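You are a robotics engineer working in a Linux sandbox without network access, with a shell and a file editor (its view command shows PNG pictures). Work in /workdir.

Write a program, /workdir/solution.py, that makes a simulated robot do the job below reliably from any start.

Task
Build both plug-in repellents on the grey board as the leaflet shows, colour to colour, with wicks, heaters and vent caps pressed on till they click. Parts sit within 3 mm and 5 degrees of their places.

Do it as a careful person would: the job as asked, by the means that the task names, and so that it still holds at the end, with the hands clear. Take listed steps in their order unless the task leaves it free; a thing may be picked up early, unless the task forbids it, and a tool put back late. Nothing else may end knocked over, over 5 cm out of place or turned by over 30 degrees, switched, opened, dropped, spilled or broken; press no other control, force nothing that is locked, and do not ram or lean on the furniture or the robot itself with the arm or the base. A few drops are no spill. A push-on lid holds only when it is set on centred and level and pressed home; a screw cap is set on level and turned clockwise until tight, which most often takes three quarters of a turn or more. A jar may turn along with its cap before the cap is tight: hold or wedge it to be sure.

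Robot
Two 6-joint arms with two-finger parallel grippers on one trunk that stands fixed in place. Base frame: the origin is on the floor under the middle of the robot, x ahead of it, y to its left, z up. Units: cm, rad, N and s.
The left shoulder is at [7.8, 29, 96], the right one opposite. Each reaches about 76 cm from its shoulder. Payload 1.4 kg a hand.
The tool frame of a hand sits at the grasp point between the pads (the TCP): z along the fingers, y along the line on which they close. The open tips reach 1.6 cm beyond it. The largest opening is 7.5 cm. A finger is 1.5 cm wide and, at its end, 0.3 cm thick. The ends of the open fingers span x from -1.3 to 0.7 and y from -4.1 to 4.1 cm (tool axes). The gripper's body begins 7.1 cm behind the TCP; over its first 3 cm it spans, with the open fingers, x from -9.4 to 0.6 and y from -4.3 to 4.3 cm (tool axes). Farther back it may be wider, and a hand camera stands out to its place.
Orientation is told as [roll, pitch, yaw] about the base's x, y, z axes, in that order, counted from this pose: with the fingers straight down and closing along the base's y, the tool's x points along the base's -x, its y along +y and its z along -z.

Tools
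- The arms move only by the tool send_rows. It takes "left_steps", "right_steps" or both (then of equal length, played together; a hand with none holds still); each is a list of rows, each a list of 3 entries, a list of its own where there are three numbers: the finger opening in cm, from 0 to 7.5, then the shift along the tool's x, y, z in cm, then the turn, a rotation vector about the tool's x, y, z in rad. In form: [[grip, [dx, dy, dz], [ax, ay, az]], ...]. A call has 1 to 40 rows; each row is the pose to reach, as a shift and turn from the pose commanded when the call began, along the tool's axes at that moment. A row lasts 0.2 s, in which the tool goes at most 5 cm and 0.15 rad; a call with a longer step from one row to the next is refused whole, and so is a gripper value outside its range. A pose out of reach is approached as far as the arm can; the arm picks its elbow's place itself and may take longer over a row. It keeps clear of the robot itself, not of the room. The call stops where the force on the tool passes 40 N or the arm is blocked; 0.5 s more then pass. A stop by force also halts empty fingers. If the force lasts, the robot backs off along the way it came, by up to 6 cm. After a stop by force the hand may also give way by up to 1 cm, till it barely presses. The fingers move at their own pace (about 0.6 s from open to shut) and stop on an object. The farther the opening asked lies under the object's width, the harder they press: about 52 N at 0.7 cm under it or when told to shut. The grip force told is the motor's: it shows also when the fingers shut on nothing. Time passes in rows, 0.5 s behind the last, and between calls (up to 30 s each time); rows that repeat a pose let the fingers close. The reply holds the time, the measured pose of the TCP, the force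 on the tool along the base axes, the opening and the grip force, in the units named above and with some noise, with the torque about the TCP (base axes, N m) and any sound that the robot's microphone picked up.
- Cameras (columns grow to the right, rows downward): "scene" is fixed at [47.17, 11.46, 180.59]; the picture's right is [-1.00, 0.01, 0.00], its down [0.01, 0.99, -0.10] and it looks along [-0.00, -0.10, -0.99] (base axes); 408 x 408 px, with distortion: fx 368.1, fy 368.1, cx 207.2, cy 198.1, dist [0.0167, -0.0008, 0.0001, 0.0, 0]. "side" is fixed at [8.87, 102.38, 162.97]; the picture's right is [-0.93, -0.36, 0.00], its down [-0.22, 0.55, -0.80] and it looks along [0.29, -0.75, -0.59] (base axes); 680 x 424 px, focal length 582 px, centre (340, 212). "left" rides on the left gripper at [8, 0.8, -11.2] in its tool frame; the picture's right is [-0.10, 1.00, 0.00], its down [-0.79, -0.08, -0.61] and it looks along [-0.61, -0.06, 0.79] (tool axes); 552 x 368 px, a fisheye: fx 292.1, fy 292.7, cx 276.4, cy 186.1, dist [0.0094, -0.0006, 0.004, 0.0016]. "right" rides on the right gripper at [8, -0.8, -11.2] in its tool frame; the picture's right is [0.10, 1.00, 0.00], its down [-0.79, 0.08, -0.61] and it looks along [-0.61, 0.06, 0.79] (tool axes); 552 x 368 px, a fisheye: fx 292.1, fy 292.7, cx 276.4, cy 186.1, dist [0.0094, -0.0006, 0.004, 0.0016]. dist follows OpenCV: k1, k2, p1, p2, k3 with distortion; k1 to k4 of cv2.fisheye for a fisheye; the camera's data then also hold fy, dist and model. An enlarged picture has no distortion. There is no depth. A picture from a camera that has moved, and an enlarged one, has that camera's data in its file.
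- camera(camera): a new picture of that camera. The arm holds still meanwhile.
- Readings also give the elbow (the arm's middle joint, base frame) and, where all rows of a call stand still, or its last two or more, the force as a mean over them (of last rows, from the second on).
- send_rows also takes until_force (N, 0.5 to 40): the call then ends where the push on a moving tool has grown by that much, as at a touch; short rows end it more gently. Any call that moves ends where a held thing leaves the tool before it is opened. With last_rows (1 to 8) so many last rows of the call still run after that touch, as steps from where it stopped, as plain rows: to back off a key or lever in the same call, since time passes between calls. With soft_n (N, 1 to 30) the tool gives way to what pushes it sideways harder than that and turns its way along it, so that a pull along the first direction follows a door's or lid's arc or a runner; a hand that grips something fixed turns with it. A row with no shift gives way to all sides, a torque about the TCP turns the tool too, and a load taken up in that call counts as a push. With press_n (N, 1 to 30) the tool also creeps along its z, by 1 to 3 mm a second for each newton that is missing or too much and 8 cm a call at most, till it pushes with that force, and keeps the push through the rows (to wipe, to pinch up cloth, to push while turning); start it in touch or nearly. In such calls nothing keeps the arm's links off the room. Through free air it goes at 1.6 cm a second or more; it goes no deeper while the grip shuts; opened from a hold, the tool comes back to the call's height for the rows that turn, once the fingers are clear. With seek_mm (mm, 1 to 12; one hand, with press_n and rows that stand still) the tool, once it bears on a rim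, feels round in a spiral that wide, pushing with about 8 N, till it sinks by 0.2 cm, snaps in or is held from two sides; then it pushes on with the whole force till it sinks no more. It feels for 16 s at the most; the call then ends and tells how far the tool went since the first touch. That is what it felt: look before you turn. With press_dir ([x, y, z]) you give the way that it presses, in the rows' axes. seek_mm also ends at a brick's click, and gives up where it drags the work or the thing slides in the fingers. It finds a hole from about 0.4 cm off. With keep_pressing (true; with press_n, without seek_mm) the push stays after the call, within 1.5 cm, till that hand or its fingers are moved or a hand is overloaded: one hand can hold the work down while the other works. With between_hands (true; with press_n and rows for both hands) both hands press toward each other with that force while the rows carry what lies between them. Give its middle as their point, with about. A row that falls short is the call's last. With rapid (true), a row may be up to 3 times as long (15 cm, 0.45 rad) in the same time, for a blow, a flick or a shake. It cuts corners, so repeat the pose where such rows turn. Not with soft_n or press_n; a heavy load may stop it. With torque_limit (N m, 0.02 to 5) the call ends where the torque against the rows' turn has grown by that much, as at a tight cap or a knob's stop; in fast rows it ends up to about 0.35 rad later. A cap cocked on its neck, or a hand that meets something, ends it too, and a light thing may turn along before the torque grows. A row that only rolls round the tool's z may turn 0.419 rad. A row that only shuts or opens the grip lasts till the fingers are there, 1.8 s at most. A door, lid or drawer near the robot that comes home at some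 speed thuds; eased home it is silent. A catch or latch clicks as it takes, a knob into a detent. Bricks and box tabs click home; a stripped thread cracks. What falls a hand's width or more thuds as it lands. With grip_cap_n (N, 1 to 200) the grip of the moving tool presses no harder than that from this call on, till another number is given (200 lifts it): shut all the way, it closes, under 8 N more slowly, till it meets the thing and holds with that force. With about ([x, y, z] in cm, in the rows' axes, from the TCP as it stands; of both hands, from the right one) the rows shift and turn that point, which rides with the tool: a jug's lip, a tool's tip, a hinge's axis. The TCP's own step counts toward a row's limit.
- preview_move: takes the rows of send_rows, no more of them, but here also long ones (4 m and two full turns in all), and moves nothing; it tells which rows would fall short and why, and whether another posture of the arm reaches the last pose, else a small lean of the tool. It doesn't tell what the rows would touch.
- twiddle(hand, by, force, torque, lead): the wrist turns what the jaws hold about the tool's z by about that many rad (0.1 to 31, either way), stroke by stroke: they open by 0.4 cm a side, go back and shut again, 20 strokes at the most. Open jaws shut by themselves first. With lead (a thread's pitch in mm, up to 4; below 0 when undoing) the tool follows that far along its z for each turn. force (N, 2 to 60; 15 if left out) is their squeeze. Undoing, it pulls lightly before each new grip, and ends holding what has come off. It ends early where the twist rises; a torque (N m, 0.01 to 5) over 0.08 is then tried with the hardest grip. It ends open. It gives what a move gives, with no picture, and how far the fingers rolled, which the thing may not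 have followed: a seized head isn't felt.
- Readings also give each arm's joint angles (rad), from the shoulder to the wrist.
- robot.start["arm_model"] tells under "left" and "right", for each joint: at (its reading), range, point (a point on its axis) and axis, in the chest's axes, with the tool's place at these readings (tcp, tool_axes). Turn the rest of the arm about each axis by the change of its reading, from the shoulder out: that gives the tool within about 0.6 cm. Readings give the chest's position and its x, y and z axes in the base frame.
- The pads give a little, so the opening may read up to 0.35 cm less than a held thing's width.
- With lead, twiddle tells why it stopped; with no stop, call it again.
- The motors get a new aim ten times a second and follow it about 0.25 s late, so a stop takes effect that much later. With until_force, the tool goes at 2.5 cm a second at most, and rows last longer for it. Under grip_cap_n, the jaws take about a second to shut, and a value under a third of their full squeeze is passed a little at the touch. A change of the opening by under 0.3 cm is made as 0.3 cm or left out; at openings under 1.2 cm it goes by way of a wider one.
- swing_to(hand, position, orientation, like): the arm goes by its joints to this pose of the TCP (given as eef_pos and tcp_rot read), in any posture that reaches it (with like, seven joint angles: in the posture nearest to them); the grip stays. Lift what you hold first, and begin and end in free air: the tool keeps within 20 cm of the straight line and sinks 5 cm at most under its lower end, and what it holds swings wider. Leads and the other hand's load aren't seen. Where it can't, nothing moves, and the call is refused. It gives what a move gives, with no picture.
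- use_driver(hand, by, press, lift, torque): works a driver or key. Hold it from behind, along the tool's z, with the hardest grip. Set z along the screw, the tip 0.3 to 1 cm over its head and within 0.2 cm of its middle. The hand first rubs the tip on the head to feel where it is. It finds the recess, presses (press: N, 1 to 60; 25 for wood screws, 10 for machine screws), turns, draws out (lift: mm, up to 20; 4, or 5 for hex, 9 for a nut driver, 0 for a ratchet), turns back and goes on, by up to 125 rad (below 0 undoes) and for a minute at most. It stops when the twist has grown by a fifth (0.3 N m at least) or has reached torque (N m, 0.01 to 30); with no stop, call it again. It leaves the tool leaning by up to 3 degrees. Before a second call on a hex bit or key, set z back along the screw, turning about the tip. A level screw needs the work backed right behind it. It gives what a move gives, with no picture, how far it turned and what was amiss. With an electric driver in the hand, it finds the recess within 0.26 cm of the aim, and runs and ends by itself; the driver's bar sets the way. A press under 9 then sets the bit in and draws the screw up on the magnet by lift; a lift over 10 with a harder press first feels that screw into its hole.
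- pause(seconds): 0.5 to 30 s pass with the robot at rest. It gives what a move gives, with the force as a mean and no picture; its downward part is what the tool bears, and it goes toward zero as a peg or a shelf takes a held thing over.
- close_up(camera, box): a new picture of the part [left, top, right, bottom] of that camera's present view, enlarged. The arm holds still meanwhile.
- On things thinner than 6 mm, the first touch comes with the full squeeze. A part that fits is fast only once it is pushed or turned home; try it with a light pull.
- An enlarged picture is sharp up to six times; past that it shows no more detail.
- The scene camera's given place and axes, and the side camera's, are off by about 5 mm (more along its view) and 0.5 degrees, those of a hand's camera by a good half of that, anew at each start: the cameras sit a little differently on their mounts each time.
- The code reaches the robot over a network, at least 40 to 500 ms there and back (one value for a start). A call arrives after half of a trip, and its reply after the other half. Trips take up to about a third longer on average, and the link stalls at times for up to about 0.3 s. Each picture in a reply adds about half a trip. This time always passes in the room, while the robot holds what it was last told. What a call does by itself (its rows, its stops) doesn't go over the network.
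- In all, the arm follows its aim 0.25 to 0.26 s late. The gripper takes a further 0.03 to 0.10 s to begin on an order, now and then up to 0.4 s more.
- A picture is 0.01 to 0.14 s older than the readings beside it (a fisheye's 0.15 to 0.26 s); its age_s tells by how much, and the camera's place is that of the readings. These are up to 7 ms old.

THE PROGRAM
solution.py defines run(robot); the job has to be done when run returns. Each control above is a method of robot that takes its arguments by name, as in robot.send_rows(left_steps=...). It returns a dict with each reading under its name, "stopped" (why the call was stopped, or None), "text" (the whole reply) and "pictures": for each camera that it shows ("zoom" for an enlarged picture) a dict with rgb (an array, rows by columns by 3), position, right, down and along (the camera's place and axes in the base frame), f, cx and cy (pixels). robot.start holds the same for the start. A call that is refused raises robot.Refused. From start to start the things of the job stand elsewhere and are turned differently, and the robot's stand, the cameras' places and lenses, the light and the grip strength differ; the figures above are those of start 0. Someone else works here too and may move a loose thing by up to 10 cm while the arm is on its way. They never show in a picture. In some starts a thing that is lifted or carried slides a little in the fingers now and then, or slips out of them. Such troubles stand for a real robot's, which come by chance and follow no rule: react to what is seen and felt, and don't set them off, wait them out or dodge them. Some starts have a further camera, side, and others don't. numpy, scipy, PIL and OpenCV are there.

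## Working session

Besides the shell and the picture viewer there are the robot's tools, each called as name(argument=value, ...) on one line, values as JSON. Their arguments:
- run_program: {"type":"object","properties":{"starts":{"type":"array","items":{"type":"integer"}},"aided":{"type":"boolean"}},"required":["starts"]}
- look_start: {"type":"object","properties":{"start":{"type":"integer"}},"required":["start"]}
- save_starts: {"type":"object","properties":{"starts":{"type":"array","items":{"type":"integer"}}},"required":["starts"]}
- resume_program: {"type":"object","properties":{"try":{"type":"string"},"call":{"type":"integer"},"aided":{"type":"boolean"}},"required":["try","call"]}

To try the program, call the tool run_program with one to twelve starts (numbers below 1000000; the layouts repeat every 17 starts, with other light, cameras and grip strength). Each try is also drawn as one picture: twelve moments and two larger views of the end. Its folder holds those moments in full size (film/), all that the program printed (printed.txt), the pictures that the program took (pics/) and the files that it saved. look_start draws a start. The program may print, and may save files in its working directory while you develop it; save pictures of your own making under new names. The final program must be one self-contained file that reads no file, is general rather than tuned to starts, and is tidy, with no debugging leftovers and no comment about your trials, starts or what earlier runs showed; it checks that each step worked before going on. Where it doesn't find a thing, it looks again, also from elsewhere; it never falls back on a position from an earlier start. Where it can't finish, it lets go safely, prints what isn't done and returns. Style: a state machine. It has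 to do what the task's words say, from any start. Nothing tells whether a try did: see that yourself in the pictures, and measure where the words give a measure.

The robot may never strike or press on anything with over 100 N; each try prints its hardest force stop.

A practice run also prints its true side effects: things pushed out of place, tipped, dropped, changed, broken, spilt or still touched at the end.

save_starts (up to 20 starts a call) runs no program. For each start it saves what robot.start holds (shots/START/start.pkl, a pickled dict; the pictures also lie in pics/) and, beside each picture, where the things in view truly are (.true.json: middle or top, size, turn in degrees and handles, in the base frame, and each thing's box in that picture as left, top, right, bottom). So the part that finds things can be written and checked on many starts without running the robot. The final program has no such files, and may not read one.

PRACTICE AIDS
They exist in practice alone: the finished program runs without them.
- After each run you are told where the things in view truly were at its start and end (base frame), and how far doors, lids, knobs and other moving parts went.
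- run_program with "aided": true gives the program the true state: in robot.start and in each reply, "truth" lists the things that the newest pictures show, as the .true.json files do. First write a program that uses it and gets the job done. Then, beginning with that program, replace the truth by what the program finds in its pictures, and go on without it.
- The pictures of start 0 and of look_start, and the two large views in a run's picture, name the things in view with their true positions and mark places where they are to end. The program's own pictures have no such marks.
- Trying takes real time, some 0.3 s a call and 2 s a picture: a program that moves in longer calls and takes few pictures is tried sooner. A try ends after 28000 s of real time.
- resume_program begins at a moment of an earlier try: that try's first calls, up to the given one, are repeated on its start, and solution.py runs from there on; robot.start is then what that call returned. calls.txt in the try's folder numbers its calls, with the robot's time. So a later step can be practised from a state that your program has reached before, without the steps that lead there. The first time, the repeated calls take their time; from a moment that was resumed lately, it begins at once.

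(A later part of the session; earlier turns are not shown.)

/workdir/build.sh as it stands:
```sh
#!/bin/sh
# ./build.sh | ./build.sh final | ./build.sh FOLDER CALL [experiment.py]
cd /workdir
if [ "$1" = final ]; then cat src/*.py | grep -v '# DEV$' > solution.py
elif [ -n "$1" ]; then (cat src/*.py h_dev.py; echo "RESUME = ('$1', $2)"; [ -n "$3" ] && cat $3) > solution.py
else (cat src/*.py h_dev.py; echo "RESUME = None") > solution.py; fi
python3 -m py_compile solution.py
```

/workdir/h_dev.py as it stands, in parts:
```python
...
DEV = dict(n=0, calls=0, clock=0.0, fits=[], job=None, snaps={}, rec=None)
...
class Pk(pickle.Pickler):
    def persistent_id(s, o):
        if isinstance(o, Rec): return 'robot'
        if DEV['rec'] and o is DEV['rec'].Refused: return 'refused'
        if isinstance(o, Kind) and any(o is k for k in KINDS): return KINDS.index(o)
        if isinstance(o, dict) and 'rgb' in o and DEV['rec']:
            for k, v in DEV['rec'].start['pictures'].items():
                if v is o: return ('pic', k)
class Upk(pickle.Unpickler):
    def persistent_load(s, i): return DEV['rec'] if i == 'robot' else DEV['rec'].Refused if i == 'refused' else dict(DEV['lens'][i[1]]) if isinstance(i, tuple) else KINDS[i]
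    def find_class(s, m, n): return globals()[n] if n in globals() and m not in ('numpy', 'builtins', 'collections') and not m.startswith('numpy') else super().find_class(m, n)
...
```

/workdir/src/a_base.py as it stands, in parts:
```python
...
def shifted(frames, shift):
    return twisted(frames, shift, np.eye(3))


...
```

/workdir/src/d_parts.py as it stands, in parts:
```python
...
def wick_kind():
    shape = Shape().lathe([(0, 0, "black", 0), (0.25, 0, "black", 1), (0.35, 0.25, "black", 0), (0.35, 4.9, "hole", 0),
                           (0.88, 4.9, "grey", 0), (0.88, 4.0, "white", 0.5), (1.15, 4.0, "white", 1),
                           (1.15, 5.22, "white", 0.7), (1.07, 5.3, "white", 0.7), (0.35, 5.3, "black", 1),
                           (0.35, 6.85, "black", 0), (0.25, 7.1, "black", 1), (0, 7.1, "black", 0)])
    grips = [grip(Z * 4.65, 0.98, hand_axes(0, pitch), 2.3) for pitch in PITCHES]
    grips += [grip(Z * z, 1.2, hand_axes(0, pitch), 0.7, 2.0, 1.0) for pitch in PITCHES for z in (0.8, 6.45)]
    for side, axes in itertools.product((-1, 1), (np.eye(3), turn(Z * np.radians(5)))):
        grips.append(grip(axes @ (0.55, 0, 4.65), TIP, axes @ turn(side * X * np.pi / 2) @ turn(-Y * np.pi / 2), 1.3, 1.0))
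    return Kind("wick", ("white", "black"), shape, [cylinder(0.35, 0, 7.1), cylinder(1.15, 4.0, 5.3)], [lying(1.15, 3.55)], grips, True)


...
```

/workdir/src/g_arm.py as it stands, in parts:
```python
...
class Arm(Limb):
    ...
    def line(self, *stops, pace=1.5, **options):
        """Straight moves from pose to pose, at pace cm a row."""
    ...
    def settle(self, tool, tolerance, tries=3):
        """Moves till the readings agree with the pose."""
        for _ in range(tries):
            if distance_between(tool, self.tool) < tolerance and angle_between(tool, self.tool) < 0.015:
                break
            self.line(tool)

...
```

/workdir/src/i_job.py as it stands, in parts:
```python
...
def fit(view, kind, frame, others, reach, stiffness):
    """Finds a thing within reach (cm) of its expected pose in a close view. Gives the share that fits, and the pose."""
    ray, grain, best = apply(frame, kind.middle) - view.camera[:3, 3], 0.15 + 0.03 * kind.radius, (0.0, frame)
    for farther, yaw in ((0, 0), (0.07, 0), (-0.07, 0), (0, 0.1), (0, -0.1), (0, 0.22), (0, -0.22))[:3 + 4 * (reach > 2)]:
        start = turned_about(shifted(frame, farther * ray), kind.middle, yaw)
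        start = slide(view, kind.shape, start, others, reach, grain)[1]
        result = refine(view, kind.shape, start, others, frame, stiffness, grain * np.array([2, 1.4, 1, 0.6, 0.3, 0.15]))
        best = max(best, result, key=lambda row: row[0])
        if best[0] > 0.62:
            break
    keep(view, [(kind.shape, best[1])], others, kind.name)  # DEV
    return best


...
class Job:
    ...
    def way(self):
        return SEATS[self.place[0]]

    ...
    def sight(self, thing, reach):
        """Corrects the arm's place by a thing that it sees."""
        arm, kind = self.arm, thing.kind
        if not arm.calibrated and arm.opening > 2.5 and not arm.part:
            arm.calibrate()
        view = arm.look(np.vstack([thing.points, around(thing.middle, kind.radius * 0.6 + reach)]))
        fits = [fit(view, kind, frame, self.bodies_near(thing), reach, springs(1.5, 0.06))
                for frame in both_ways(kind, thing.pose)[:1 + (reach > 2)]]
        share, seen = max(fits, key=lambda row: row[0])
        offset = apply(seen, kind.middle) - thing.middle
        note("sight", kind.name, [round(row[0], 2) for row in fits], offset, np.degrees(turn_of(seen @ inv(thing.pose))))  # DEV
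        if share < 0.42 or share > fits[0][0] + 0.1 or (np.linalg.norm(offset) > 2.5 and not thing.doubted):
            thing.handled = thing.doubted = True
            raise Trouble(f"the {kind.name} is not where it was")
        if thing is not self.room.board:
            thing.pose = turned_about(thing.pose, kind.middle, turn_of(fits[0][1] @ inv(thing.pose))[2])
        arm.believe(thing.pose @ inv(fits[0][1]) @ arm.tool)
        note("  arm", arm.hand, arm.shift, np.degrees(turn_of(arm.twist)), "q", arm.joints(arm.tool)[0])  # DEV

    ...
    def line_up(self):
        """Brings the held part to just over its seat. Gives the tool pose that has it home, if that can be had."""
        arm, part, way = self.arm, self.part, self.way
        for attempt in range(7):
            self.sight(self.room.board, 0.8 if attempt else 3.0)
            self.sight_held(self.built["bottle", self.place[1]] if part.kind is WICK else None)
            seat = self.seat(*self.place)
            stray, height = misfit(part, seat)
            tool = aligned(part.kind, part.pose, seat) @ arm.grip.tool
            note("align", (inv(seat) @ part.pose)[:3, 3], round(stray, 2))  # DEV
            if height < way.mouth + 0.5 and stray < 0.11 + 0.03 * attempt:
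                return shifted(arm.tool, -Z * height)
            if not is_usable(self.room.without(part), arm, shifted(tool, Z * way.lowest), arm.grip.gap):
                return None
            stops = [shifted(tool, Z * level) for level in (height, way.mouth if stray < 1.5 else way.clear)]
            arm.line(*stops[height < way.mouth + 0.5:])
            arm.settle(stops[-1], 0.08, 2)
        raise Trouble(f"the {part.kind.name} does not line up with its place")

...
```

```bash
cd /workdir && sed -i 's/0.7, 2.0, 1.0) for pitch in PITCHES for z/0.7, 2.0, 1.0) for pitch in PITCHES[::2] for z/' src/d_parts.py && ./build.sh && python3 -m pyflakes solution.py 2>&1 | head
```

```text
python3.13: No module named pyflakes
```

run_program(starts=[4,6])

```text
start 4: the program crashed; ended at 39 s after 24 calls; force stops 0; side effects: rb refill0 is still touched; picture: runs/016_start4/film.png
truly, at the start (base frame, cm): repellent board middle [54.0, 2.3, 77.2], turned -78.0 degrees; refill bottle middle [61.3, 33.7, 76.7], turned -62.0 degrees; refill bottle middle [59.8, -15.0, 76.7], turned 81.0 degrees; wick plug middle [39.8, 41.6, 75.1], turned 111.0 degrees; orange heater middle [47.4, 21.0, 79.7], turned -115.0 degrees; orange vent cap middle [51.2, 33.8, 74.8], turned 88.0 degrees; wick plug middle [38.6, 5.9, 75.1], turned -32.0 degrees; blue heater middle [49.4, -15.9, 79.7], turned -75.0 degrees; blue vent cap middle [37.7, -6.9, 74.8], turned 124.0 degrees; parts block middle [46.3, -16.7, 76.3], turned -75.0 degrees; parts block middle [44.5, 22.4, 76.3], turned -115.0 degrees
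truly, at the end (base frame, cm): repellent board middle [54.0, 2.3, 77.2], turned -78.0 degrees; refill bottle middle [51.1, 7.8, 84.9], turned -52.0 degrees; refill bottle middle [59.8, -15.0, 76.7], turned 81.0 degrees; wick plug middle [39.8, 41.6, 75.1], turned 111.0 degrees; orange heater middle [47.4, 21.0, 79.7], turned -115.0 degrees; orange vent cap middle [51.2, 33.8, 74.8], turned 88.0 degrees; wick plug middle [38.6, 5.9, 75.1], turned -32.0 degrees; blue heater middle [49.4, -15.9, 79.7], turned -75.0 degrees; blue vent cap middle [37.7, -6.9, 74.8], turned 124.0 degrees; parts block middle [44.5, 22.4, 76.3], turned -115.0 degrees; leaflet middle [74.8, 5.2, 87.3], turned -90.0 degrees; parts block middle [46.3, -16.7, 76.3], turned -75.0 degrees
snap failed Can't pickle <class '<run_path>.Job'>: import of module '<run_path>' failed
snap failed Can't pickle <class '<run_path>.Job'>: import of module '<run_path>' failed
snap failed Can't pickle <class '<run_path>.Job'>: import of module '<run_path>' failed
snap failed Can't pickle <class '<run_path>.Job'>: import of module '<run_path>' failed
snap failed Can't pickle <class '<run_path>.Job'>: import of module '<run_path>' failed
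Traceback (most recent call last):
  File "solution.py", line 1851, in run
    job.run(job.survey)
    ~~~~~~~^^^^^^^^^^^^
  File "solution.py", line 1439, in run
    state = state()
  File "solution.py", line 1679, in insert
    home = self.line_up()
  File "solution.py", line 1671, in line_up
    arm.line(*stops[height < way.mouth + 0.5:])
              ~~~~~^^^^^^^^^^^^^^^^^^^^^^^^^^^
TypeError: slice indices must be integers or None or have an __index__ method

start 6: the program crashed; ended at 40 s after 26 calls; force stops 0; side effects: rb refill0 is still touched; picture: runs/016_start6/film.png
truly, at the start (base frame, cm): repellent board middle [54.0, 16.8, 77.2], turned -76.0 degrees; refill bottle middle [51.0, 46.0, 76.7], turned -59.0 degrees; refill bottle middle [53.9, -14.1, 76.7], turned -79.0 degrees; wick plug middle [40.8, 7.9, 75.1], turned 1.0 degrees; orange heater middle [53.0, 37.1, 79.7], turned -97.0 degrees; orange vent cap middle [37.7, 27.0, 74.8], turned -173.0 degrees; wick plug middle [64.6, -27.4, 75.1], turned -174.0 degrees; blue heater middle [56.1, -3.5, 79.7], turned -92.0 degrees; blue vent cap middle [41.3, -14.0, 74.8], turned -37.0 degrees; parts block middle [52.9, -3.4, 76.3], turned -92.0 degrees; parts block middle [49.8, 37.5, 76.3], turned -97.0 degrees
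truly, at the end (base frame, cm): repellent board middle [54.0, 16.8, 77.2], turned -76.0 degrees; refill bottle middle [50.9, 21.3, 84.9], turned -45.0 degrees; refill bottle middle [53.9, -14.1, 76.7], turned -79.0 degrees; wick plug middle [40.8, 7.9, 75.1], turned 1.0 degrees; orange heater middle [53.0, 37.1, 79.7], turned -97.0 degrees; orange vent cap middle [37.7, 27.0, 74.8], turned -173.0 degrees; wick plug middle [64.6, -27.4, 75.1], turned -174.0 degrees; blue heater middle [56.1, -3.5, 79.7], turned -92.0 degrees; blue vent cap middle [41.3, -14.0, 74.8], turned -37.0 degrees; parts block middle [49.8, 37.5, 76.3], turned -97.0 degrees; leaflet middle [74.3, 14.6, 87.3], turned -90.0 degrees; parts block middle [52.9, -3.4, 76.3], turned -92.0 degrees
snap failed Can't pickle <class '<run_path>.Job'>: import of module '<run_path>' failed
snap failed Can't pickle <class '<run_path>.Job'>: import of module '<run_path>' failed
snap failed Can't pickle <class '<run_path>.Job'>: import of module '<run_path>' failed
snap failed Can't pickle <class '<run_path>.Job'>: import of module '<run_path>' failed
snap failed Can't pickle <class '<run_path>.Job'>: import of module '<run_path>' failed
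Traceback (most recent call last):
  File "solution.py", line 1851, in run
    job.run(job.survey)
    ~~~~~~~^^^^^^^^^^^^
  File "solution.py", line 1439, in run
    state = state()
  File "solution.py", line 1679, in insert
    home = self.line_up()
  File "solution.py", line 1671, in line_up
    arm.line(*stops[height < way.mouth + 0.5:])
              ~~~~~^^^^^^^^^^^^^^^^^^^^^^^^^^^
TypeError: slice indices must be integers or None or have an __index__ method
```

```bash
cd /workdir && python3 - <<'E'
p='/workdir/src/i_job.py'; s=open(p).read()
s=s.replace('''            stops = [shifted(tool, Z * level) for level in (height, way.mouth if stray < 1.5 else way.clear)]
            arm.line(*stops[height < way.mouth + 0.5:])
            arm.settle(stops[-1], 0.08, 2)
''','''            lower = shifted(tool, Z * (way.mouth if stray < 1.5 else way.clear))
            if height > way.mouth + 0.5:
                arm.line(shifted(tool, Z * height), lower)
            arm.settle(lower, 0.08, 2)
''')
s=s.replace("[:3 + 4 * (reach > 2)]","[:7 if reach > 2 else 3]").replace("[:1 + (reach > 2)]","[:2 if reach > 2 else 1]")
open(p,'w').write(s)
p='/workdir/h_dev.py'; s=open(p).read()
s=s.replace("""        if isinstance(o, Kind) and""","""        if isinstance(o, type) and globals().get(o.__name__) is o and o.__module__.startswith(('<', '__main')): return ('cls', o.__name__)
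        if isinstance(o, Kind) and""")
s=s.replace("else dict(DEV['lens'][i[1]]) if isinstance(i, tuple)","else (globals()[i[1]] if i[0] == 'cls' else dict(DEV['lens'][i[1]])) if isinstance(i, tuple)")
open(p,'w').write(s)
E
./build.sh; cat runs/016_start4/notes.txt; cat runs/016_start4/log.txt | cut -c1-250
```

```text
[0 0s] state survey
[4 10s] confirm board 0.84 0.96 [53.59  1.84 77.2 ]
[4 10s] confirm leaflet 0.7 0.94 [72.44  4.72 87.25]
[5 10s] confirm block 0.76 0.86 [ 45.95 -17.26  76.35]
[6 10s] confirm block 0.74 0.93 [44.05 21.84 76.35]
[7 10s] confirm heater 0.9 0.9 [46.93 20.51 79.7 ]
[8 10s] confirm heater 0.85 0.77 [ 49.09 -16.72  79.7 ]
[9 10s] confirm cap 0.96 0.89 [50.73 33.32 74.85]
[10 10s] confirm cap 0.97 0.82 [37.33 -7.42 74.85]
[11 10s] confirm bottle 0.87 0.71 [60.8  33.24 76.7 ]
[12 10s] confirm bottle 0.88 0.69 [ 59.47 -15.49  76.7 ]
[13 10s] confirm wick 0.95 0.9 [39.32 41.07 75.15]
[14 10s] confirm wick 0.95 0.9 [38.25  5.33 75.15]
[14 10s] state choose
[14 10s] choose ('bottle', 'orange') [60.8  33.24 76.7 ] [0.5, 1.6, 0.9, 0.7] ('left', 3.6, True)
[14 10s] state fetch
[16 29s] mount 0.75 [ 0.31 -0.09 -0.04]
[17 29s] sight bottle [0.69] [0.92 0.52 0.6 ] [ 0.36 -2.99  0.03]
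[17 29s]   arm left [-0.61 -0.48 -0.54] [-0.36  2.99 -0.  ] q [0.07 0.93 1.08 0.66 0.03 0.05]
[19 32s] down None [-0.02  0.02 -0.12] [-1.8  0.4  0.9]
[20 34s] gripped 3.38 26.2 [-0.04 -0.05  0.18]
[21 35s] state carry
[22 38s] state insert
[23 38s] sight board [0.9] [-0.73 -0.86 -0.07] [-1.8   1.32 -2.6 ]
[23 38s]   arm left [-0.32 -0.01 -0.37] [1.36 1.66 2.64] q [-0.53  0.74  1.33  0.68 -0.33 -0.66]
[24 38s] held 0.54 [-0.18 -0.02  0.13] [0.16 0.8  0.08]
[24 38s] align [-0.44  0.56  6.85] 0.71
[1 3.6] l n15 g7.5 [ 19.52   5.02 -12.36] [-0.39 -0.4  -1.53] {} -> [  6.17  51.84 110.14] q[-1.56 -0.39  0.    1.67  1.34  1.57 -0.  ] F[-0.1  0.7  1. ] gap 7.5 0.0 {}
[2 9.5] r n26 g7.5 [ 20.39 -43.79 -10.19] [ 0.4  -0.4   1.54] {} -> [  6.04 -51.73 110.16] q[-1.57 -0.38  0.    1.66  1.36  1.57  0.01] F[ 0.9  0.5 -1.2] gap 7.5 0.0 {}
[15 28.7] l n24 g5.4 [ 29.24 -54.54  14.83] [0.73 0.05 1.38] {} -> [60.51 33.73 83.02] q[-0.07  0.93  0.    1.09  0.66  1.54 -0.05] F[-2.8  0.  -0.1] gap 5.4 0.0 {}
[18 30.8] l n4 g5.4 [1.32 0.02 4.07] [-0.   -0.05  0.02] {} -> [61.13 33.74 78.96] q[-0.07  0.97  0.    1.19  0.47  1.54 -0.06] F[ 0.1  0.2 -0.1] gap 5.4 0.1 {}
[19 32.1] l n3 g5.4 [ 0.51 -0.02  0.98] [-0.   -0.01  0.  ] {'until_force': 15} -> [61.14 33.74 77.74] q[-0.07  0.99  0.    1.21  0.43  1.54 -0.07] F[-1.8  0.4  0.9] gap 5.4 0.1 {}
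[20 33.8] l n1 g0.0 [0. 0. 0.] [-0.  0.  0.] {'grip_cap_n': 30} -> [61.28 33.67 77.71] q[-0.07  0.99  0.    1.22  0.41  1.54 -0.06] F[0.25 0.2  1.2 ] gap 3.38 26.2 {}
[21 35.4] l n5 g0.0 [-2.73  0.03 -4.77] [ 0.  0. -0.] {} -> [61.09 33.61 82.96] q[-0.07  0.91  0.    1.15  0.57  1.54 -0.06] F[-1.5 -0.2 -0.2] gap 3.38 26.6 {}
[22 38.5] l n12 g0.0 [  7.53 -26.36  -7.38] [-0.09  0.   -0.19] {} -> [50.86  7.12 85.71] q[0.53 0.74 0.   1.33 0.68 1.9  0.66] F[-0.6 -0.5  0.7] gap 3.38 27.0 {}
```

run_program(starts=[4,6])

```text
start 4: the program ran to its end; ended at 491 s after 369 calls; force stops 0; side effects: none; picture: runs/017_start4/film.png
truly, at the start (base frame, cm): repellent board middle [54.0, 2.3, 77.2], turned -78.0 degrees; refill bottle middle [61.3, 33.7, 76.7], turned -62.0 degrees; refill bottle middle [59.8, -15.0, 76.7], turned 81.0 degrees; wick plug middle [39.8, 41.6, 75.1], turned 111.0 degrees; orange heater middle [47.4, 21.0, 79.7], turned -115.0 degrees; orange vent cap middle [51.2, 33.8, 74.8], turned 88.0 degrees; wick plug middle [38.6, 5.9, 75.1], turned -32.0 degrees; blue heater middle [49.4, -15.9, 79.7], turned -75.0 degrees; blue vent cap middle [37.7, -6.9, 74.8], turned 124.0 degrees; parts block middle [46.3, -16.7, 76.3], turned -75.0 degrees; parts block middle [44.5, 22.4, 76.3], turned -115.0 degrees
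truly, at the end (base frame, cm): repellent board middle [54.0, 2.3, 77.2], turned -78.0 degrees; refill bottle middle [50.8, 7.4, 77.9], turned -50.0 degrees; refill bottle middle [53.1, -3.4, 77.9], turned 55.0 degrees; wick plug middle [50.8, 7.4, 79.4], turned -147.0 degrees; orange heater middle [53.1, 7.8, 81.4], turned -78.0 degrees; orange vent cap middle [50.9, 7.3, 84.3], turned 49.0 degrees; wick plug middle [53.1, -3.4, 79.4], turned -147.0 degrees; blue heater middle [55.3, -3.0, 81.4], turned -78.0 degrees; blue vent cap middle [53.2, -3.5, 84.3], turned 117.0 degrees
truly, parts that move: pink gift box lid flap turns from 90 (shut) to 0 (open) degrees: 0 at the start, 0 to 0 on the way, 0 at the end
Both repellents are built.

start 6: the program ran to its end; ended at 410 s after 327 calls; force stops 0; side effects: none; picture: runs/017_start6/film.png
truly, at the start (base frame, cm): repellent board middle [54.0, 16.8, 77.2], turned -76.0 degrees; refill bottle middle [51.0, 46.0, 76.7], turned -59.0 degrees; refill bottle middle [53.9, -14.1, 76.7], turned -79.0 degrees; wick plug middle [40.8, 7.9, 75.1], turned 1.0 degrees; orange heater middle [53.0, 37.1, 79.7], turned -97.0 degrees; orange vent cap middle [37.7, 27.0, 74.8], turned -173.0 degrees; wick plug middle [64.6, -27.4, 75.1], turned -174.0 degrees; blue heater middle [56.1, -3.5, 79.7], turned -92.0 degrees; blue vent cap middle [41.3, -14.0, 74.8], turned -37.0 degrees; parts block middle [52.9, -3.4, 76.3], turned -92.0 degrees; parts block middle [49.8, 37.5, 76.3], turned -97.0 degrees
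truly, at the end (base frame, cm): repellent board middle [54.0, 16.8, 77.2], turned -76.0 degrees; refill bottle middle [50.8, 21.7, 77.9], turned -49.0 degrees; refill bottle middle [53.4, 10.9, 77.9], turned -83.0 degrees; wick plug middle [50.8, 21.7, 79.4], turned -119.0 degrees; orange heater middle [52.9, 22.2, 81.4], turned -76.0 degrees; orange vent cap middle [50.7, 21.7, 84.3], turned -160.0 degrees; wick plug middle [53.4, 10.9, 79.4], turned -154.0 degrees; blue heater middle [55.5, 11.6, 81.4], turned -76.0 degrees; blue vent cap middle [53.4, 11.0, 84.3], turned -1.0 degrees
truly, parts that move: pink gift box lid flap turns from 90 (shut) to 0 (open) degrees: 0 at the start, 0 to 0 on the way, 0 at the end; pink gift box lid turns from 90 (shut) to 0 (open) degrees: 0 at the start, 0 to 0 on the way, 0 at the end; pink gift box right lid wing turns from 90 (shut) to 0 (open) degrees: 0 at the start, 0 to 0 on the way, 0 at the end; pink gift box left lid wing turns from 90 (shut) to 0 (open) degrees: 0 at the start, 0 to 0 on the way, 0 at the end; pink gift box right back ear turns from 90 (shut) to 0 (open) degrees: 0 at the start, 0 to 0 on the way, 0 at the end; pink gift box back wall turns from 90 (shut) to 0 (open) degrees: -0 at the start, -0 to -0 on the way, -0 at the end; pink gift box left back ear turns from 90 (shut) to 0 (open) degrees: 0 at the start, 0 to 0 on the way, 0 at the end
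Both repellents are built.
```

```bash
cd /workdir; cp solution.py v/sol_017.py; grep -vE "confirm|state (carry|fetch|insert|choose|glance)|  arm |sight " runs/017_start4/notes.txt | cut -c1-170 | sed -n 1,175p
```

```text
[0 0s] state survey
[14 10s] choose ('bottle', 'orange') [60.8  33.24 76.7 ] [0.5, 1.6, 0.9, 0.7] ('left', 3.6, True)
[16 30s] mount 0.75 [ 0.31 -0.08 -0.05]
[19 33s] down None [ 0.03 -0.   -0.08] [-0.6  0.5  1. ]
[20 35s] gripped 3.38 26.6 [ 0.02 -0.05  0.11]
[24 40s] held 0.59 [-0.22 -0.02  0.24] [ 0.42  0.59 -0.21]
[24 40s] align [-0.39  0.67  6.93] 0.77
[29 44s] held 0.57 [ 0.   -0.   -0.01] [-0.04  0.    0.08]
[29 44s] align [0.03 0.01 1.82] 0.05
[30 47s] lowered None [0.02 0.03 0.26] [-0.3  0.3  0.8]
[32 49s] state verify
[34 49s] seated 0.71 [ 0.02 -0.11  0.09] [ 0.   -0.05  0.  ] 0.11
[35 49s] choose ('bottle', 'blue') [ 59.47 -15.49  76.7 ] [0.7] ('right', 3.6, True)
[38 63s] mount 0.48 [0. 0. 0.]
[41 66s] down None [ 0.07 -0.01  0.03] [-2.  -0.2  0.3]
[42 68s] gripped 3.36 27.1 [-0.04 -0.16 -0.04]
[46 72s] held 0.31 [-0.09  0.05  0.19] [-0.32  1.64 -0.41]
[46 72s] align [-0.14 -0.25  6.54] 0.29
[51 76s] held 0.31 [-0.09  0.04  0.19] [ 0.09  1.93 -0.92]
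[51 76s] align [ 0.11 -0.    1.83] 0.12
[52 79s] lowered stopped in row 5 (right hand): the force on the tool changed by as much as was asked; the commanded pose now lies on the row's line, as far along as the 
[55 80s] held 0.31 [-0.1   0.04  0.19] [-0.07  1.27 -0.64]
[55 80s] align [0.19 0.02 1.45] 0.2
[58 82s] held 0.32 [-0.12  0.04  0.21] [-0.41  0.76 -0.15]
[58 82s] align [0.13 0.12 1.96] 0.17
[62 84s] held 0.31 [-0.1   0.05  0.18] [-0.03  1.35 -0.82]
[62 84s] align [-0.05 -0.06  2.02] 0.09
[63 87s] lowered None [-0.04 -0.07  0.03] [-1.1 -1.3  2.3]
[65 90s] state verify
[66 90s] mount 0.53 [0. 0. 0.]
[68 90s] seated 0.64 [-0.12 -0.1   0.06] [0.12 0.05 0.  ] 0.16
[69 90s] choose ('wick', 'blue') [38.25  5.33 75.15] [3.9, 1.5, 6.0, 1.8] ('right', 2.3, True)
[71 98s] mount 0.76 [-0.17 -0.12  0.41]
[75 102s] down None [-0.03 -0.06 -0.17] [-1.6 -0.6  1.8]
[76 104s] gripped 2.21 26.6 [-0.   -0.05  0.13]
[80 111s] held 0.64 [ 0.04 -0.01  0.29] [ 0.45 -5.03 -1.46]
[80 111s] support 0.63 [ 0.1 -0.   0. ]
[80 111s] align [-0.44  0.69  8.1 ] 0.82
[85 115s] held 0.66 [-0.05  0.01  0.05] [-0.08 -3.31  0.14]
[85 115s] support 0.68 [-0.01  0.02  0.  ]
[85 115s] align [-0.12  0.41  5.16] 0.43
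[89 118s] held 0.79 [ 0.11 -0.01 -0.13] [-0.04 -3.12  0.21]
[89 118s] support 0.73 [-0.   -0.01  0.  ]
[89 118s] align [-0.03  0.11  5.14] 0.3
[92 120s] held 0.73 [ 0.01 -0.   -0.02] [-0.   -0.03  0.05]
[92 120s] support 0.72 [-0.01 -0.01  0.  ]
[92 120s] align [-0.02  0.09  5.15] 0.09
[93 123s] lowered None [-0.12 -0.09  0.99] [-0.6  0.6  0.2]
[95 126s] state press
[98 128s] seated 0.79 [-0.09  0.13  0.41] [ 2.3  -3.33 -0.  ] 0.35
[104 138s] touch [-0.13 -0.02  0.23] [-0.65 -0.47  6.31] [52.46 -4.18 83.5 ]
[105 140s] push 17 [-0.18 -0.74 15.12] [52.32 -4.25 83.27] False
[106 142s] push 28 [-0.23 -0.7  25.77] [52.02 -4.56 82.76] False
[107 144s] push 36 [ 1.2   0.36 31.74] [51.84 -4.78 82.16] False
[108 146s] eased [0.01 0.06 0.25] [-1.8 -0.5  5.6]
[109 147s] state verify
[111 147s] seated 0.8 [0.1  0.12 0.51] [ 0.42 -5.28  0.  ] 0.58
[111 147s] state press
[114 151s] seated 0.86 [0.05 0.15 0.67] [ 0.86 -5.79 -0.  ] 0.62
[121 162s] touch [-0.16 -0.01 -0.05] [-1.08 -0.33  5.98] [52.17 -4.14 83.47]
[122 164s] push 17 [ 0.1  -0.01 17.44] [51.95 -4.09 83.18] False
[123 166s] push 28 [-0.57 -0.49 25.46] [51.65 -4.29 82.77] False
[124 168s] push 36 [ 0.05 -0.78 31.05] [51.39 -4.36 82.14] False
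[125 170s] eased [-0.    0.23 -0.02] [-4.1 -1.8  3.8]
[126 171s] state verify
[128 171s] seated 0.87 [0.11 0.19 0.72] [-0.49 -5.68  0.  ] 0.55
[128 171s] state press
[131 175s] seated 0.79 [0.24 0.24 0.74] [-1.22 -5.81 -0.  ] 0.55
[138 187s] touch [ 0.08  0.07 -0.78] [ 0.43 -0.14  2.34] [52.56 -4.3  82.8 ]
[139 189s]   HEARD snap
[139 189s] push 17 [-0.56 -1.21 20.04] [52.43 -4.39 82.36] True
[140 190s] eased [ 0.06  0.13 -0.87] [-3.1 -3.   3.7]
[141 192s] state verify
[143 192s] seated 0.78 [ 0.16 -0.    0.04] [ 0.36 -0.44 -0.  ] 0.22
[144 192s] choose ('wick', 'orange') [39.32 41.07 75.15] [3.4] ('left', 2.3, True)
[149 209s] down None [ 0.   -0.03  0.03] [0.1 0.  0.7]
[150 211s] gripped 2.21 27.2 [0.01 0.02 0.  ]
[154 220s] held 0.75 [ 0.01 -0.    0.14] [ 0.01 -0.64 -0.  ]
[154 220s] support 0.56 [0.12 0.04 0.  ]
[154 220s] align [-0.75  0.64  6.62] 0.98
[158 224s] held 0.69 [-0.   -0.    0.01] [ 0.    0.1  -0.01]
[158 224s] support 0.61 [ 0.03  0.01 -0.  ]
[158 224s] align [-0.17  0.1   5.19] 0.2
[161 226s] held 0.68 [ 0. -0. -0.] [ 0.   -0.01  0.01]
[161 226s] support 0.61 [-0.03 -0.01 -0.  ]
[161 226s] align [-0.07  0.03  5.14] 0.07
[162 229s] lowered None [-0.01  0.06  1.15] [-0.4  0.7  0.6]
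[164 232s] state press
[167 237s] seated 0.84 [0.06 0.19 0.64] [3.98 4.05 0.  ] 0.5
[174 248s] touch [-0.07  0.09  0.02] [-0.81  0.25  4.79] [50.33  6.82 83.51]
[175 250s] push 17 [-0.13 -0.17 18.11] [50.23  6.88 83.23] False
[176 252s] push 28 [ 0.23 -0.4  26.66] [49.95  6.91 82.88] False
[177 254s] push 36 [ 1.29 -0.52 31.19] [49.8   7.1  82.31] False
[178 255s] eased [-0.07  0.1   0.03] [-2.   1.1  4.4]
[179 257s] state verify
[181 257s] seated 0.83 [0.12 0.07 0.6 ] [5.27 2.35 0.  ] 0.59
[181 257s] state press
[184 261s] seated 0.86 [0.17 0.07 0.68] [ 5.36  2.26 -0.  ] 0.56
[191 272s] touch [ 0.08 -0.03 -0.61] [ 1.1  -0.67  3.1 ] [50.31  6.97 82.92]
[192 274s] push 17 [-0.2   0.42 18.54] [50.19  6.9  82.58] False
[193 276s]   HEARD snap
[193 276s] push 28 [-0.07 -0.12 23.04] [50.03  7.11 82.18] True
[194 278s] eased [ 0.03 -0.17 -0.69] [2.1 0.7 3.3]
[195 279s] state verify
[197 279s] seated 0.86 [-0.05 -0.11 -0.  ] [-0.17  0.1  -0.  ] 0.12
[198 279s] choose ('heater', 'orange') [46.93 20.51 79.7 ] [0.9, 1.2] ('left', 3.48, True)
[202 288s] down None [-0.11 -0.07 -0.01] [-1.4  0.1 -0.3]
[203 289s] gripped 3.55 28.0 [0.05 0.03 0.01]
[207 293s] held 0.77 [ 0.01 -0.03  0.06] [-0.3   0.26 -0.46]
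[207 293s] align [-0.06  0.33  4.64] 0.36
[212 297s] held 0.77 [-0.   -0.01 -0.  ] [ 0.1  -0.03  0.23]
[212 297s] align [0.17 0.14 2.99] 0.25
[216 300s] held 0.76 [0.   0.01 0.  ] [-0.16  0.02 -0.25]
[216 300s] align [0.04 0.18 2.97] 0.2
[220 302s] held 0.76 [0. 0. 0.] [-0.01  0.01 -0.1 ]
[220 302s] align [0.07 0.14 3.29] 0.18
[221 306s] lowered None [-0.07  0.12  0.03] [-2.5  0.2  2.8]
[223 308s] state press
[226 310s] seated 0.92 [0.05 0.   0.05] [ 2.43  0.21 -0.24] 0.18
[232 318s] touch [-0.16  0.09 -0.  ] [-0.2  -0.18  5.1 ] [54.53  7.72 84.75]
[233 320s] push 17 [ 0.1  -1.06 18.47] [54.31  7.79 84.39] False
[234 322s]   HEARD snap
[234 322s] push 28 [-0.78  0.13 24.74] [54.05  7.73 83.97] True
[235 323s] eased [-0.17  0.15 -0.11] [-2.8  1.3  4.5]
[236 324s] state verify
[238 324s] seated 0.94 [ 0.   -0.01  0.08] [-0.06  0.08 -0.16] 0.02
[239 324s] choose ('heater', 'blue') [ 49.09 -16.72  79.7 ] [1.2] ('right', 3.48, True)
[246 342s] down None [-0.1  -0.    0.12] [0.  0.8 0.4]
[247 344s] gripped 3.55 29.0 [-0.06  0.09 -0.04]
[251 348s] held 0.78 [-0.1   0.01  0.04] [-0.05  0.19  0.09]
[251 348s] align [-0.04 -0.06  4.53] 0.22
[256 352s] held 0.78 [ 0.  0. -0.] [-0.06 -0.01 -0.02]
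[256 352s] align [-0.02  0.09  2.74] 0.09
[257 355s] lowered None [ 0.05 -0.07  0.39] [ 0.6 -0.3  0.5]
[259 357s] state press
[262 359s] seated 0.85 [0.   0.02 0.02] [ 2.16 -0.38  0.23] 0.13
[268 367s] touch [0.16 0.09 0.08] [-1.41 -1.28  6.05] [56.9  -3.18 84.73]
[269 369s] push 17 [-1.42 -1.4  17.05] [56.61 -3.23 84.32] False
[270 371s]   HEARD snap
[270 371s] push 28 [ 0.91 -0.22 24.42] [56.34 -3.66 83.61] True
[271 372s] eased [ 0.11  0.11 -0.01] [-2.1 -1.4  5.5]
[272 374s] state verify
[274 374s] seated 0.91 [ 0.08 -0.07 -0.1 ] [-0.35 -0.1   0.76] 0.14
[275 374s] choose ('cap', 'blue') [37.33 -7.42 74.85] [0.5, 0.8] ('right', 4.2, True)
[279 381s] down None [ 0.08 -0.03  0.04] [ 1.  -0.4  0.8]
[280 383s] gripped 4.12 28.1 [ 0.04 -0.17  0.02]
[284 387s] held 0.58 [-0.06  0.   -0.04] [ 0.1  -0.16 -0.12]
[284 387s] align [-0.09  0.21  3.62] 0.23
[289 391s] held 0.65 [ 0. -0.  0.] [ 0.05 -0.05 -0.06]
[289 391s] align [ 0.16 -0.07  1.17] 0.17
[293 394s] held 0.63 [ 0.01 -0.   -0.01] [0.01 0.09 0.01]
[293 394s] align [ 0.18 -0.14  1.02] 0.23
[297 397s] held 0.66 [-0.01  0.    0.01] [-0.02 -0.08  0.  ]
[297 397s] align [0.11 0.01 1.32] 0.11
[298 399s] lowered None [0.06 0.02 0.09] [-0.1  0.6 -0.4]
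[300 401s] state press
[303 403s] seated 0.77 [ 0.03 -0.04 -0.01] [-0.22  0.57 -0.  ] 0.05
[309 410s] touch [0.   0.03 0.22] [ 0.57 -0.11  5.51] [52.68 -4.01 86.99]
[310 412s]   HEARD snap
[310 412s] push 17 [-2.59 -1.73 16.66] [52.52 -4.05 86.57] True
[311 414s] eased [-0.09  0.1   0.11] [ 0.1 -0.3  6.5]
[312 416s] state verify
[314 416s] seated 0.78 [0.05 0.02 0.05] [-0.19  0.38  0.  ] 0.05
[315 416s] choose ('cap', 'orange') [50.73 33.32 74.85] [0.5] ('left', 4.2, True)
[320 432s] down None [-0.08 -0.08  0.06] [0.1 0.3 0.8]
[321 433s] gripped 4.03 28.1 [0.04 0.03 0.02]
[325 438s] held 0.71 [-0.16 -0.01 -0.17] [ 0.12 -0.05  0.  ]
[325 438s] align [-0.41  0.3   3.55] 0.51
[330 442s] held 0.73 [ 0.    0.   -0.01] [ 0.   -0.   -0.01]
[330 442s] align [-0.18 -0.24  0.94] 0.3
[334 444s] held 0.74 [-0. -0. -0.] [ 0.02 -0.01 -0.01]
[334 444s] align [0.2  0.23 1.75] 0.31
[337 446s] held 0.76 [ 0.  0. -0.] [-0.01  0.02  0.  ]
[337 446s] align [-0.06 -0.08  1.29] 0.09
[338 448s] lowered stopped in row 4 (left hand): the force on the tool changed by as much as was asked; the commanded pose now lies on the row's line, as far along as the
```

View /workdir/runs/017_start4/film.png

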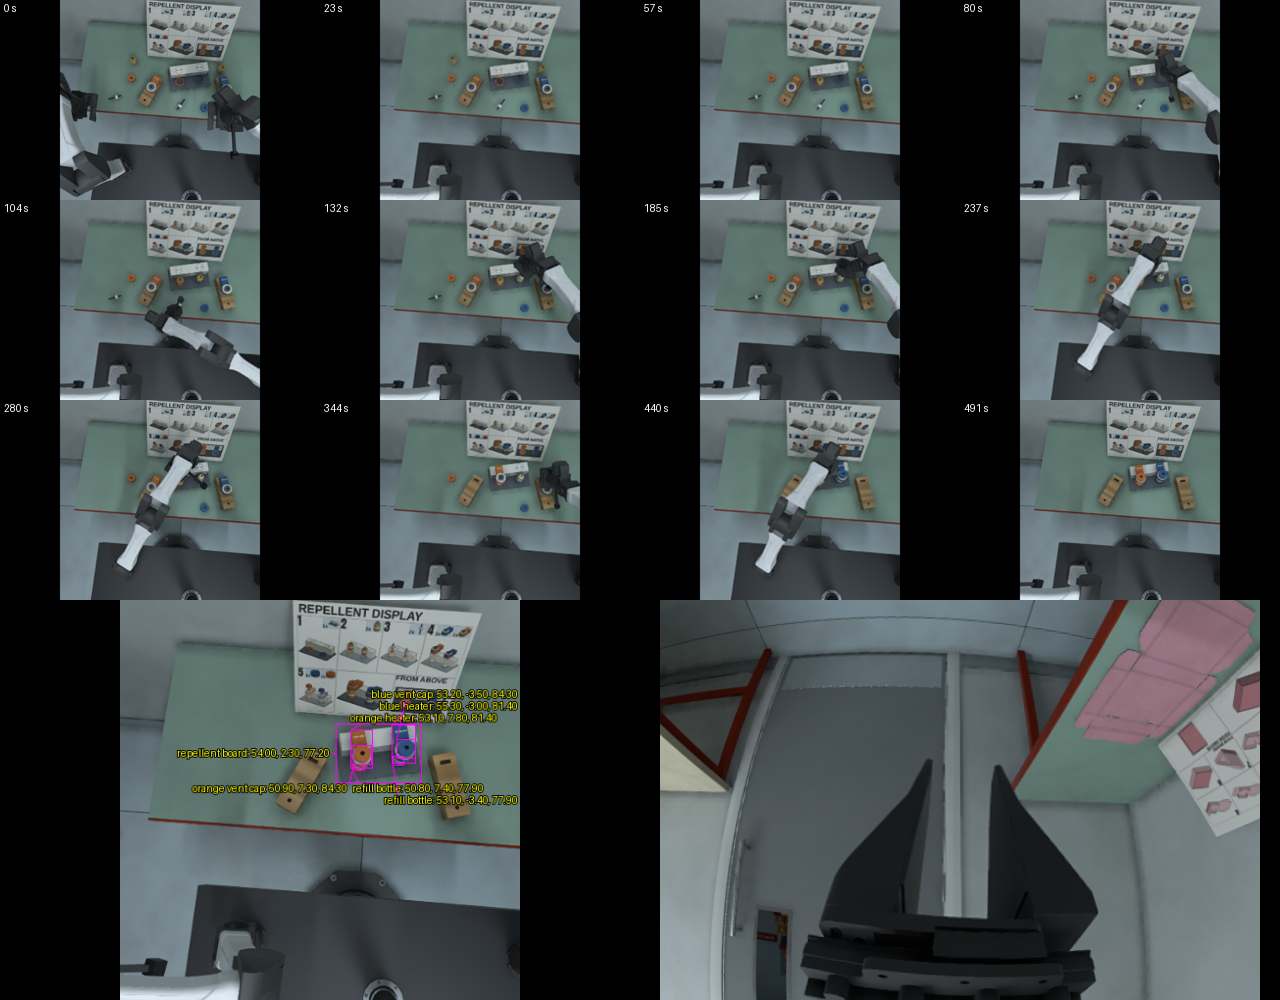

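```bash
cd /workdir && ls -la --time-style=full-iso runs/017_start4 | grep -v fit | cut -c30-; ls -la --time-style=full-iso runs/017_start4/fit* | awk '{print $7,$9}' | sed -n '1p;2p;20p;40p;60p;80p;100p;$p'; ls -la --time-style=full-iso runs/017_start6/fit* | awk '{print $7,$9}' | sed -n '1p;$p'; ls runs/017_start4/pics | wc -l; ls -la --time-style=full-iso runs/017_start4/pics/*.png | awk '{print $7,$9}' | sed -n '1,3p;14,30p'; head -40 runs/017_start4/calls.txt | cut -c1-120; nproc; du -sh runs; df -h /workdir | tail -1
```

```text
 4096 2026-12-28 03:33:56.573805189 +0000 .
 4096 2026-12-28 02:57:09.761724532 +0000 ..
 7781 1970-01-01 00:00:00.000000000 +0000 calls.txt
 4096 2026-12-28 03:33:56.537805188 +0000 film
43751 1970-01-01 00:00:00.000000000 +0000 film.png
39749 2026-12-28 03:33:22.797803955 +0000 log.txt
22219 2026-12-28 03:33:08.252467992 +0000 notes.txt
12288 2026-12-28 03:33:08.161871087 +0000 pics
   27 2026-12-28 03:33:22.797803955 +0000 printed.txt
96787 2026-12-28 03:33:22.830086133 +0000 snaps.pkl
96627 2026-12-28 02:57:08.156217244 +0000 solution.py
02:58:46.091136106 runs/017_start4/fit017_001_bottle.jpg
02:59:23.280051840 runs/017_start4/fit023_002_board.jpg
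03:03:15.432714772 runs/017_start4/fit068_020_bottle.jpg
03:07:47.139938997 runs/017_start4/fit114_040_wick.jpg
03:15:00.029194935 runs/017_start4/fit180_060_board.jpg
03:20:58.823733929 runs/017_start4/fit244_080_heater.jpg
03:27:03.002487853 runs/017_start4/fit313_100_board.jpg
03:33:22.825803956 runs/017_start4/fits.pkl
02:58:48.360562541 runs/017_start6/fit017_001_bottle.jpg
03:26:31.453788921 runs/017_start6/fits.pkl
278
00:00:00.000000000 runs/017_start4/pics/000_left.png
00:00:00.000000000 runs/017_start4/pics/000_right.png
00:00:00.000000000 runs/017_start4/pics/000_scene.png
00:00:00.000000000 runs/017_start4/pics/014_zoom.png
00:00:00.000000000 runs/017_start4/pics/015_zoom.png
00:00:00.000000000 runs/017_start4/pics/017_zoom.png
00:00:00.000000000 runs/017_start4/pics/020_zoom.png
00:00:00.000000000 runs/017_start4/pics/021_zoom.png
00:00:00.000000000 runs/017_start4/pics/028_zoom.png
00:00:00.000000000 runs/017_start4/pics/029_zoom.png
00:00:00.000000000 runs/017_start4/pics/034_zoom.png
00:00:00.000000000 runs/017_start4/pics/035_zoom.png
00:00:00.000000000 runs/017_start4/pics/040_zoom.png
00:00:00.000000000 runs/017_start4/pics/041_zoom.png
00:00:00.000000000 runs/017_start4/pics/042_scene.png
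00:00:00.000000000 runs/017_start4/pics/047_zoom.png
00:00:00.000000000 runs/017_start4/pics/048_zoom.png
00:00:00.000000000 runs/017_start4/pics/055_zoom.png
00:00:00.000000000 runs/017_start4/pics/056_zoom.png
00:00:00.000000000 runs/017_start4/pics/061_zoom.png
1 3.6 s send_rows
2 9.5 s send_rows
3 9.7 s camera
4 15.8 s close_up
5 17.5 s close_up
6 17.8 s close_up
7 18.4 s close_up
8 19.0 s close_up
9 19.4 s close_up
10 19.9 s close_up
11 20.3 s close_up
12 20.7 s close_up
13 22.6 s close_up
14 23.0 s close_up
15 29.6 s send_rows
16 29.8 s close_up
17 30.1 s close_up
18 31.8 s send_rows
19 33.1 s send_rows
20 34.7 s send_rows
21 36.4 s send_rows
22 39.5 s send_rows
23 39.7 s close_up
24 40.2 s close_up
25 42.2 s send_rows
26 43.2 s send_rows
27 44.1 s send_rows
28 44.3 s close_up
29 44.7 s close_up
30 46.8 s send_rows
31 47.9 s send_rows
32 49.2 s send_rows
33 49.4 s close_up
34 49.8 s close_up
35 50.2 s camera
36 56.9 s send_rows
37 63.0 s send_rows
38 63.1 s close_up
39 63.4 s close_up
40 65.1 s send_rows
2
676M	runs
/dev/vda        252G  2.2G   79G   3% /
```

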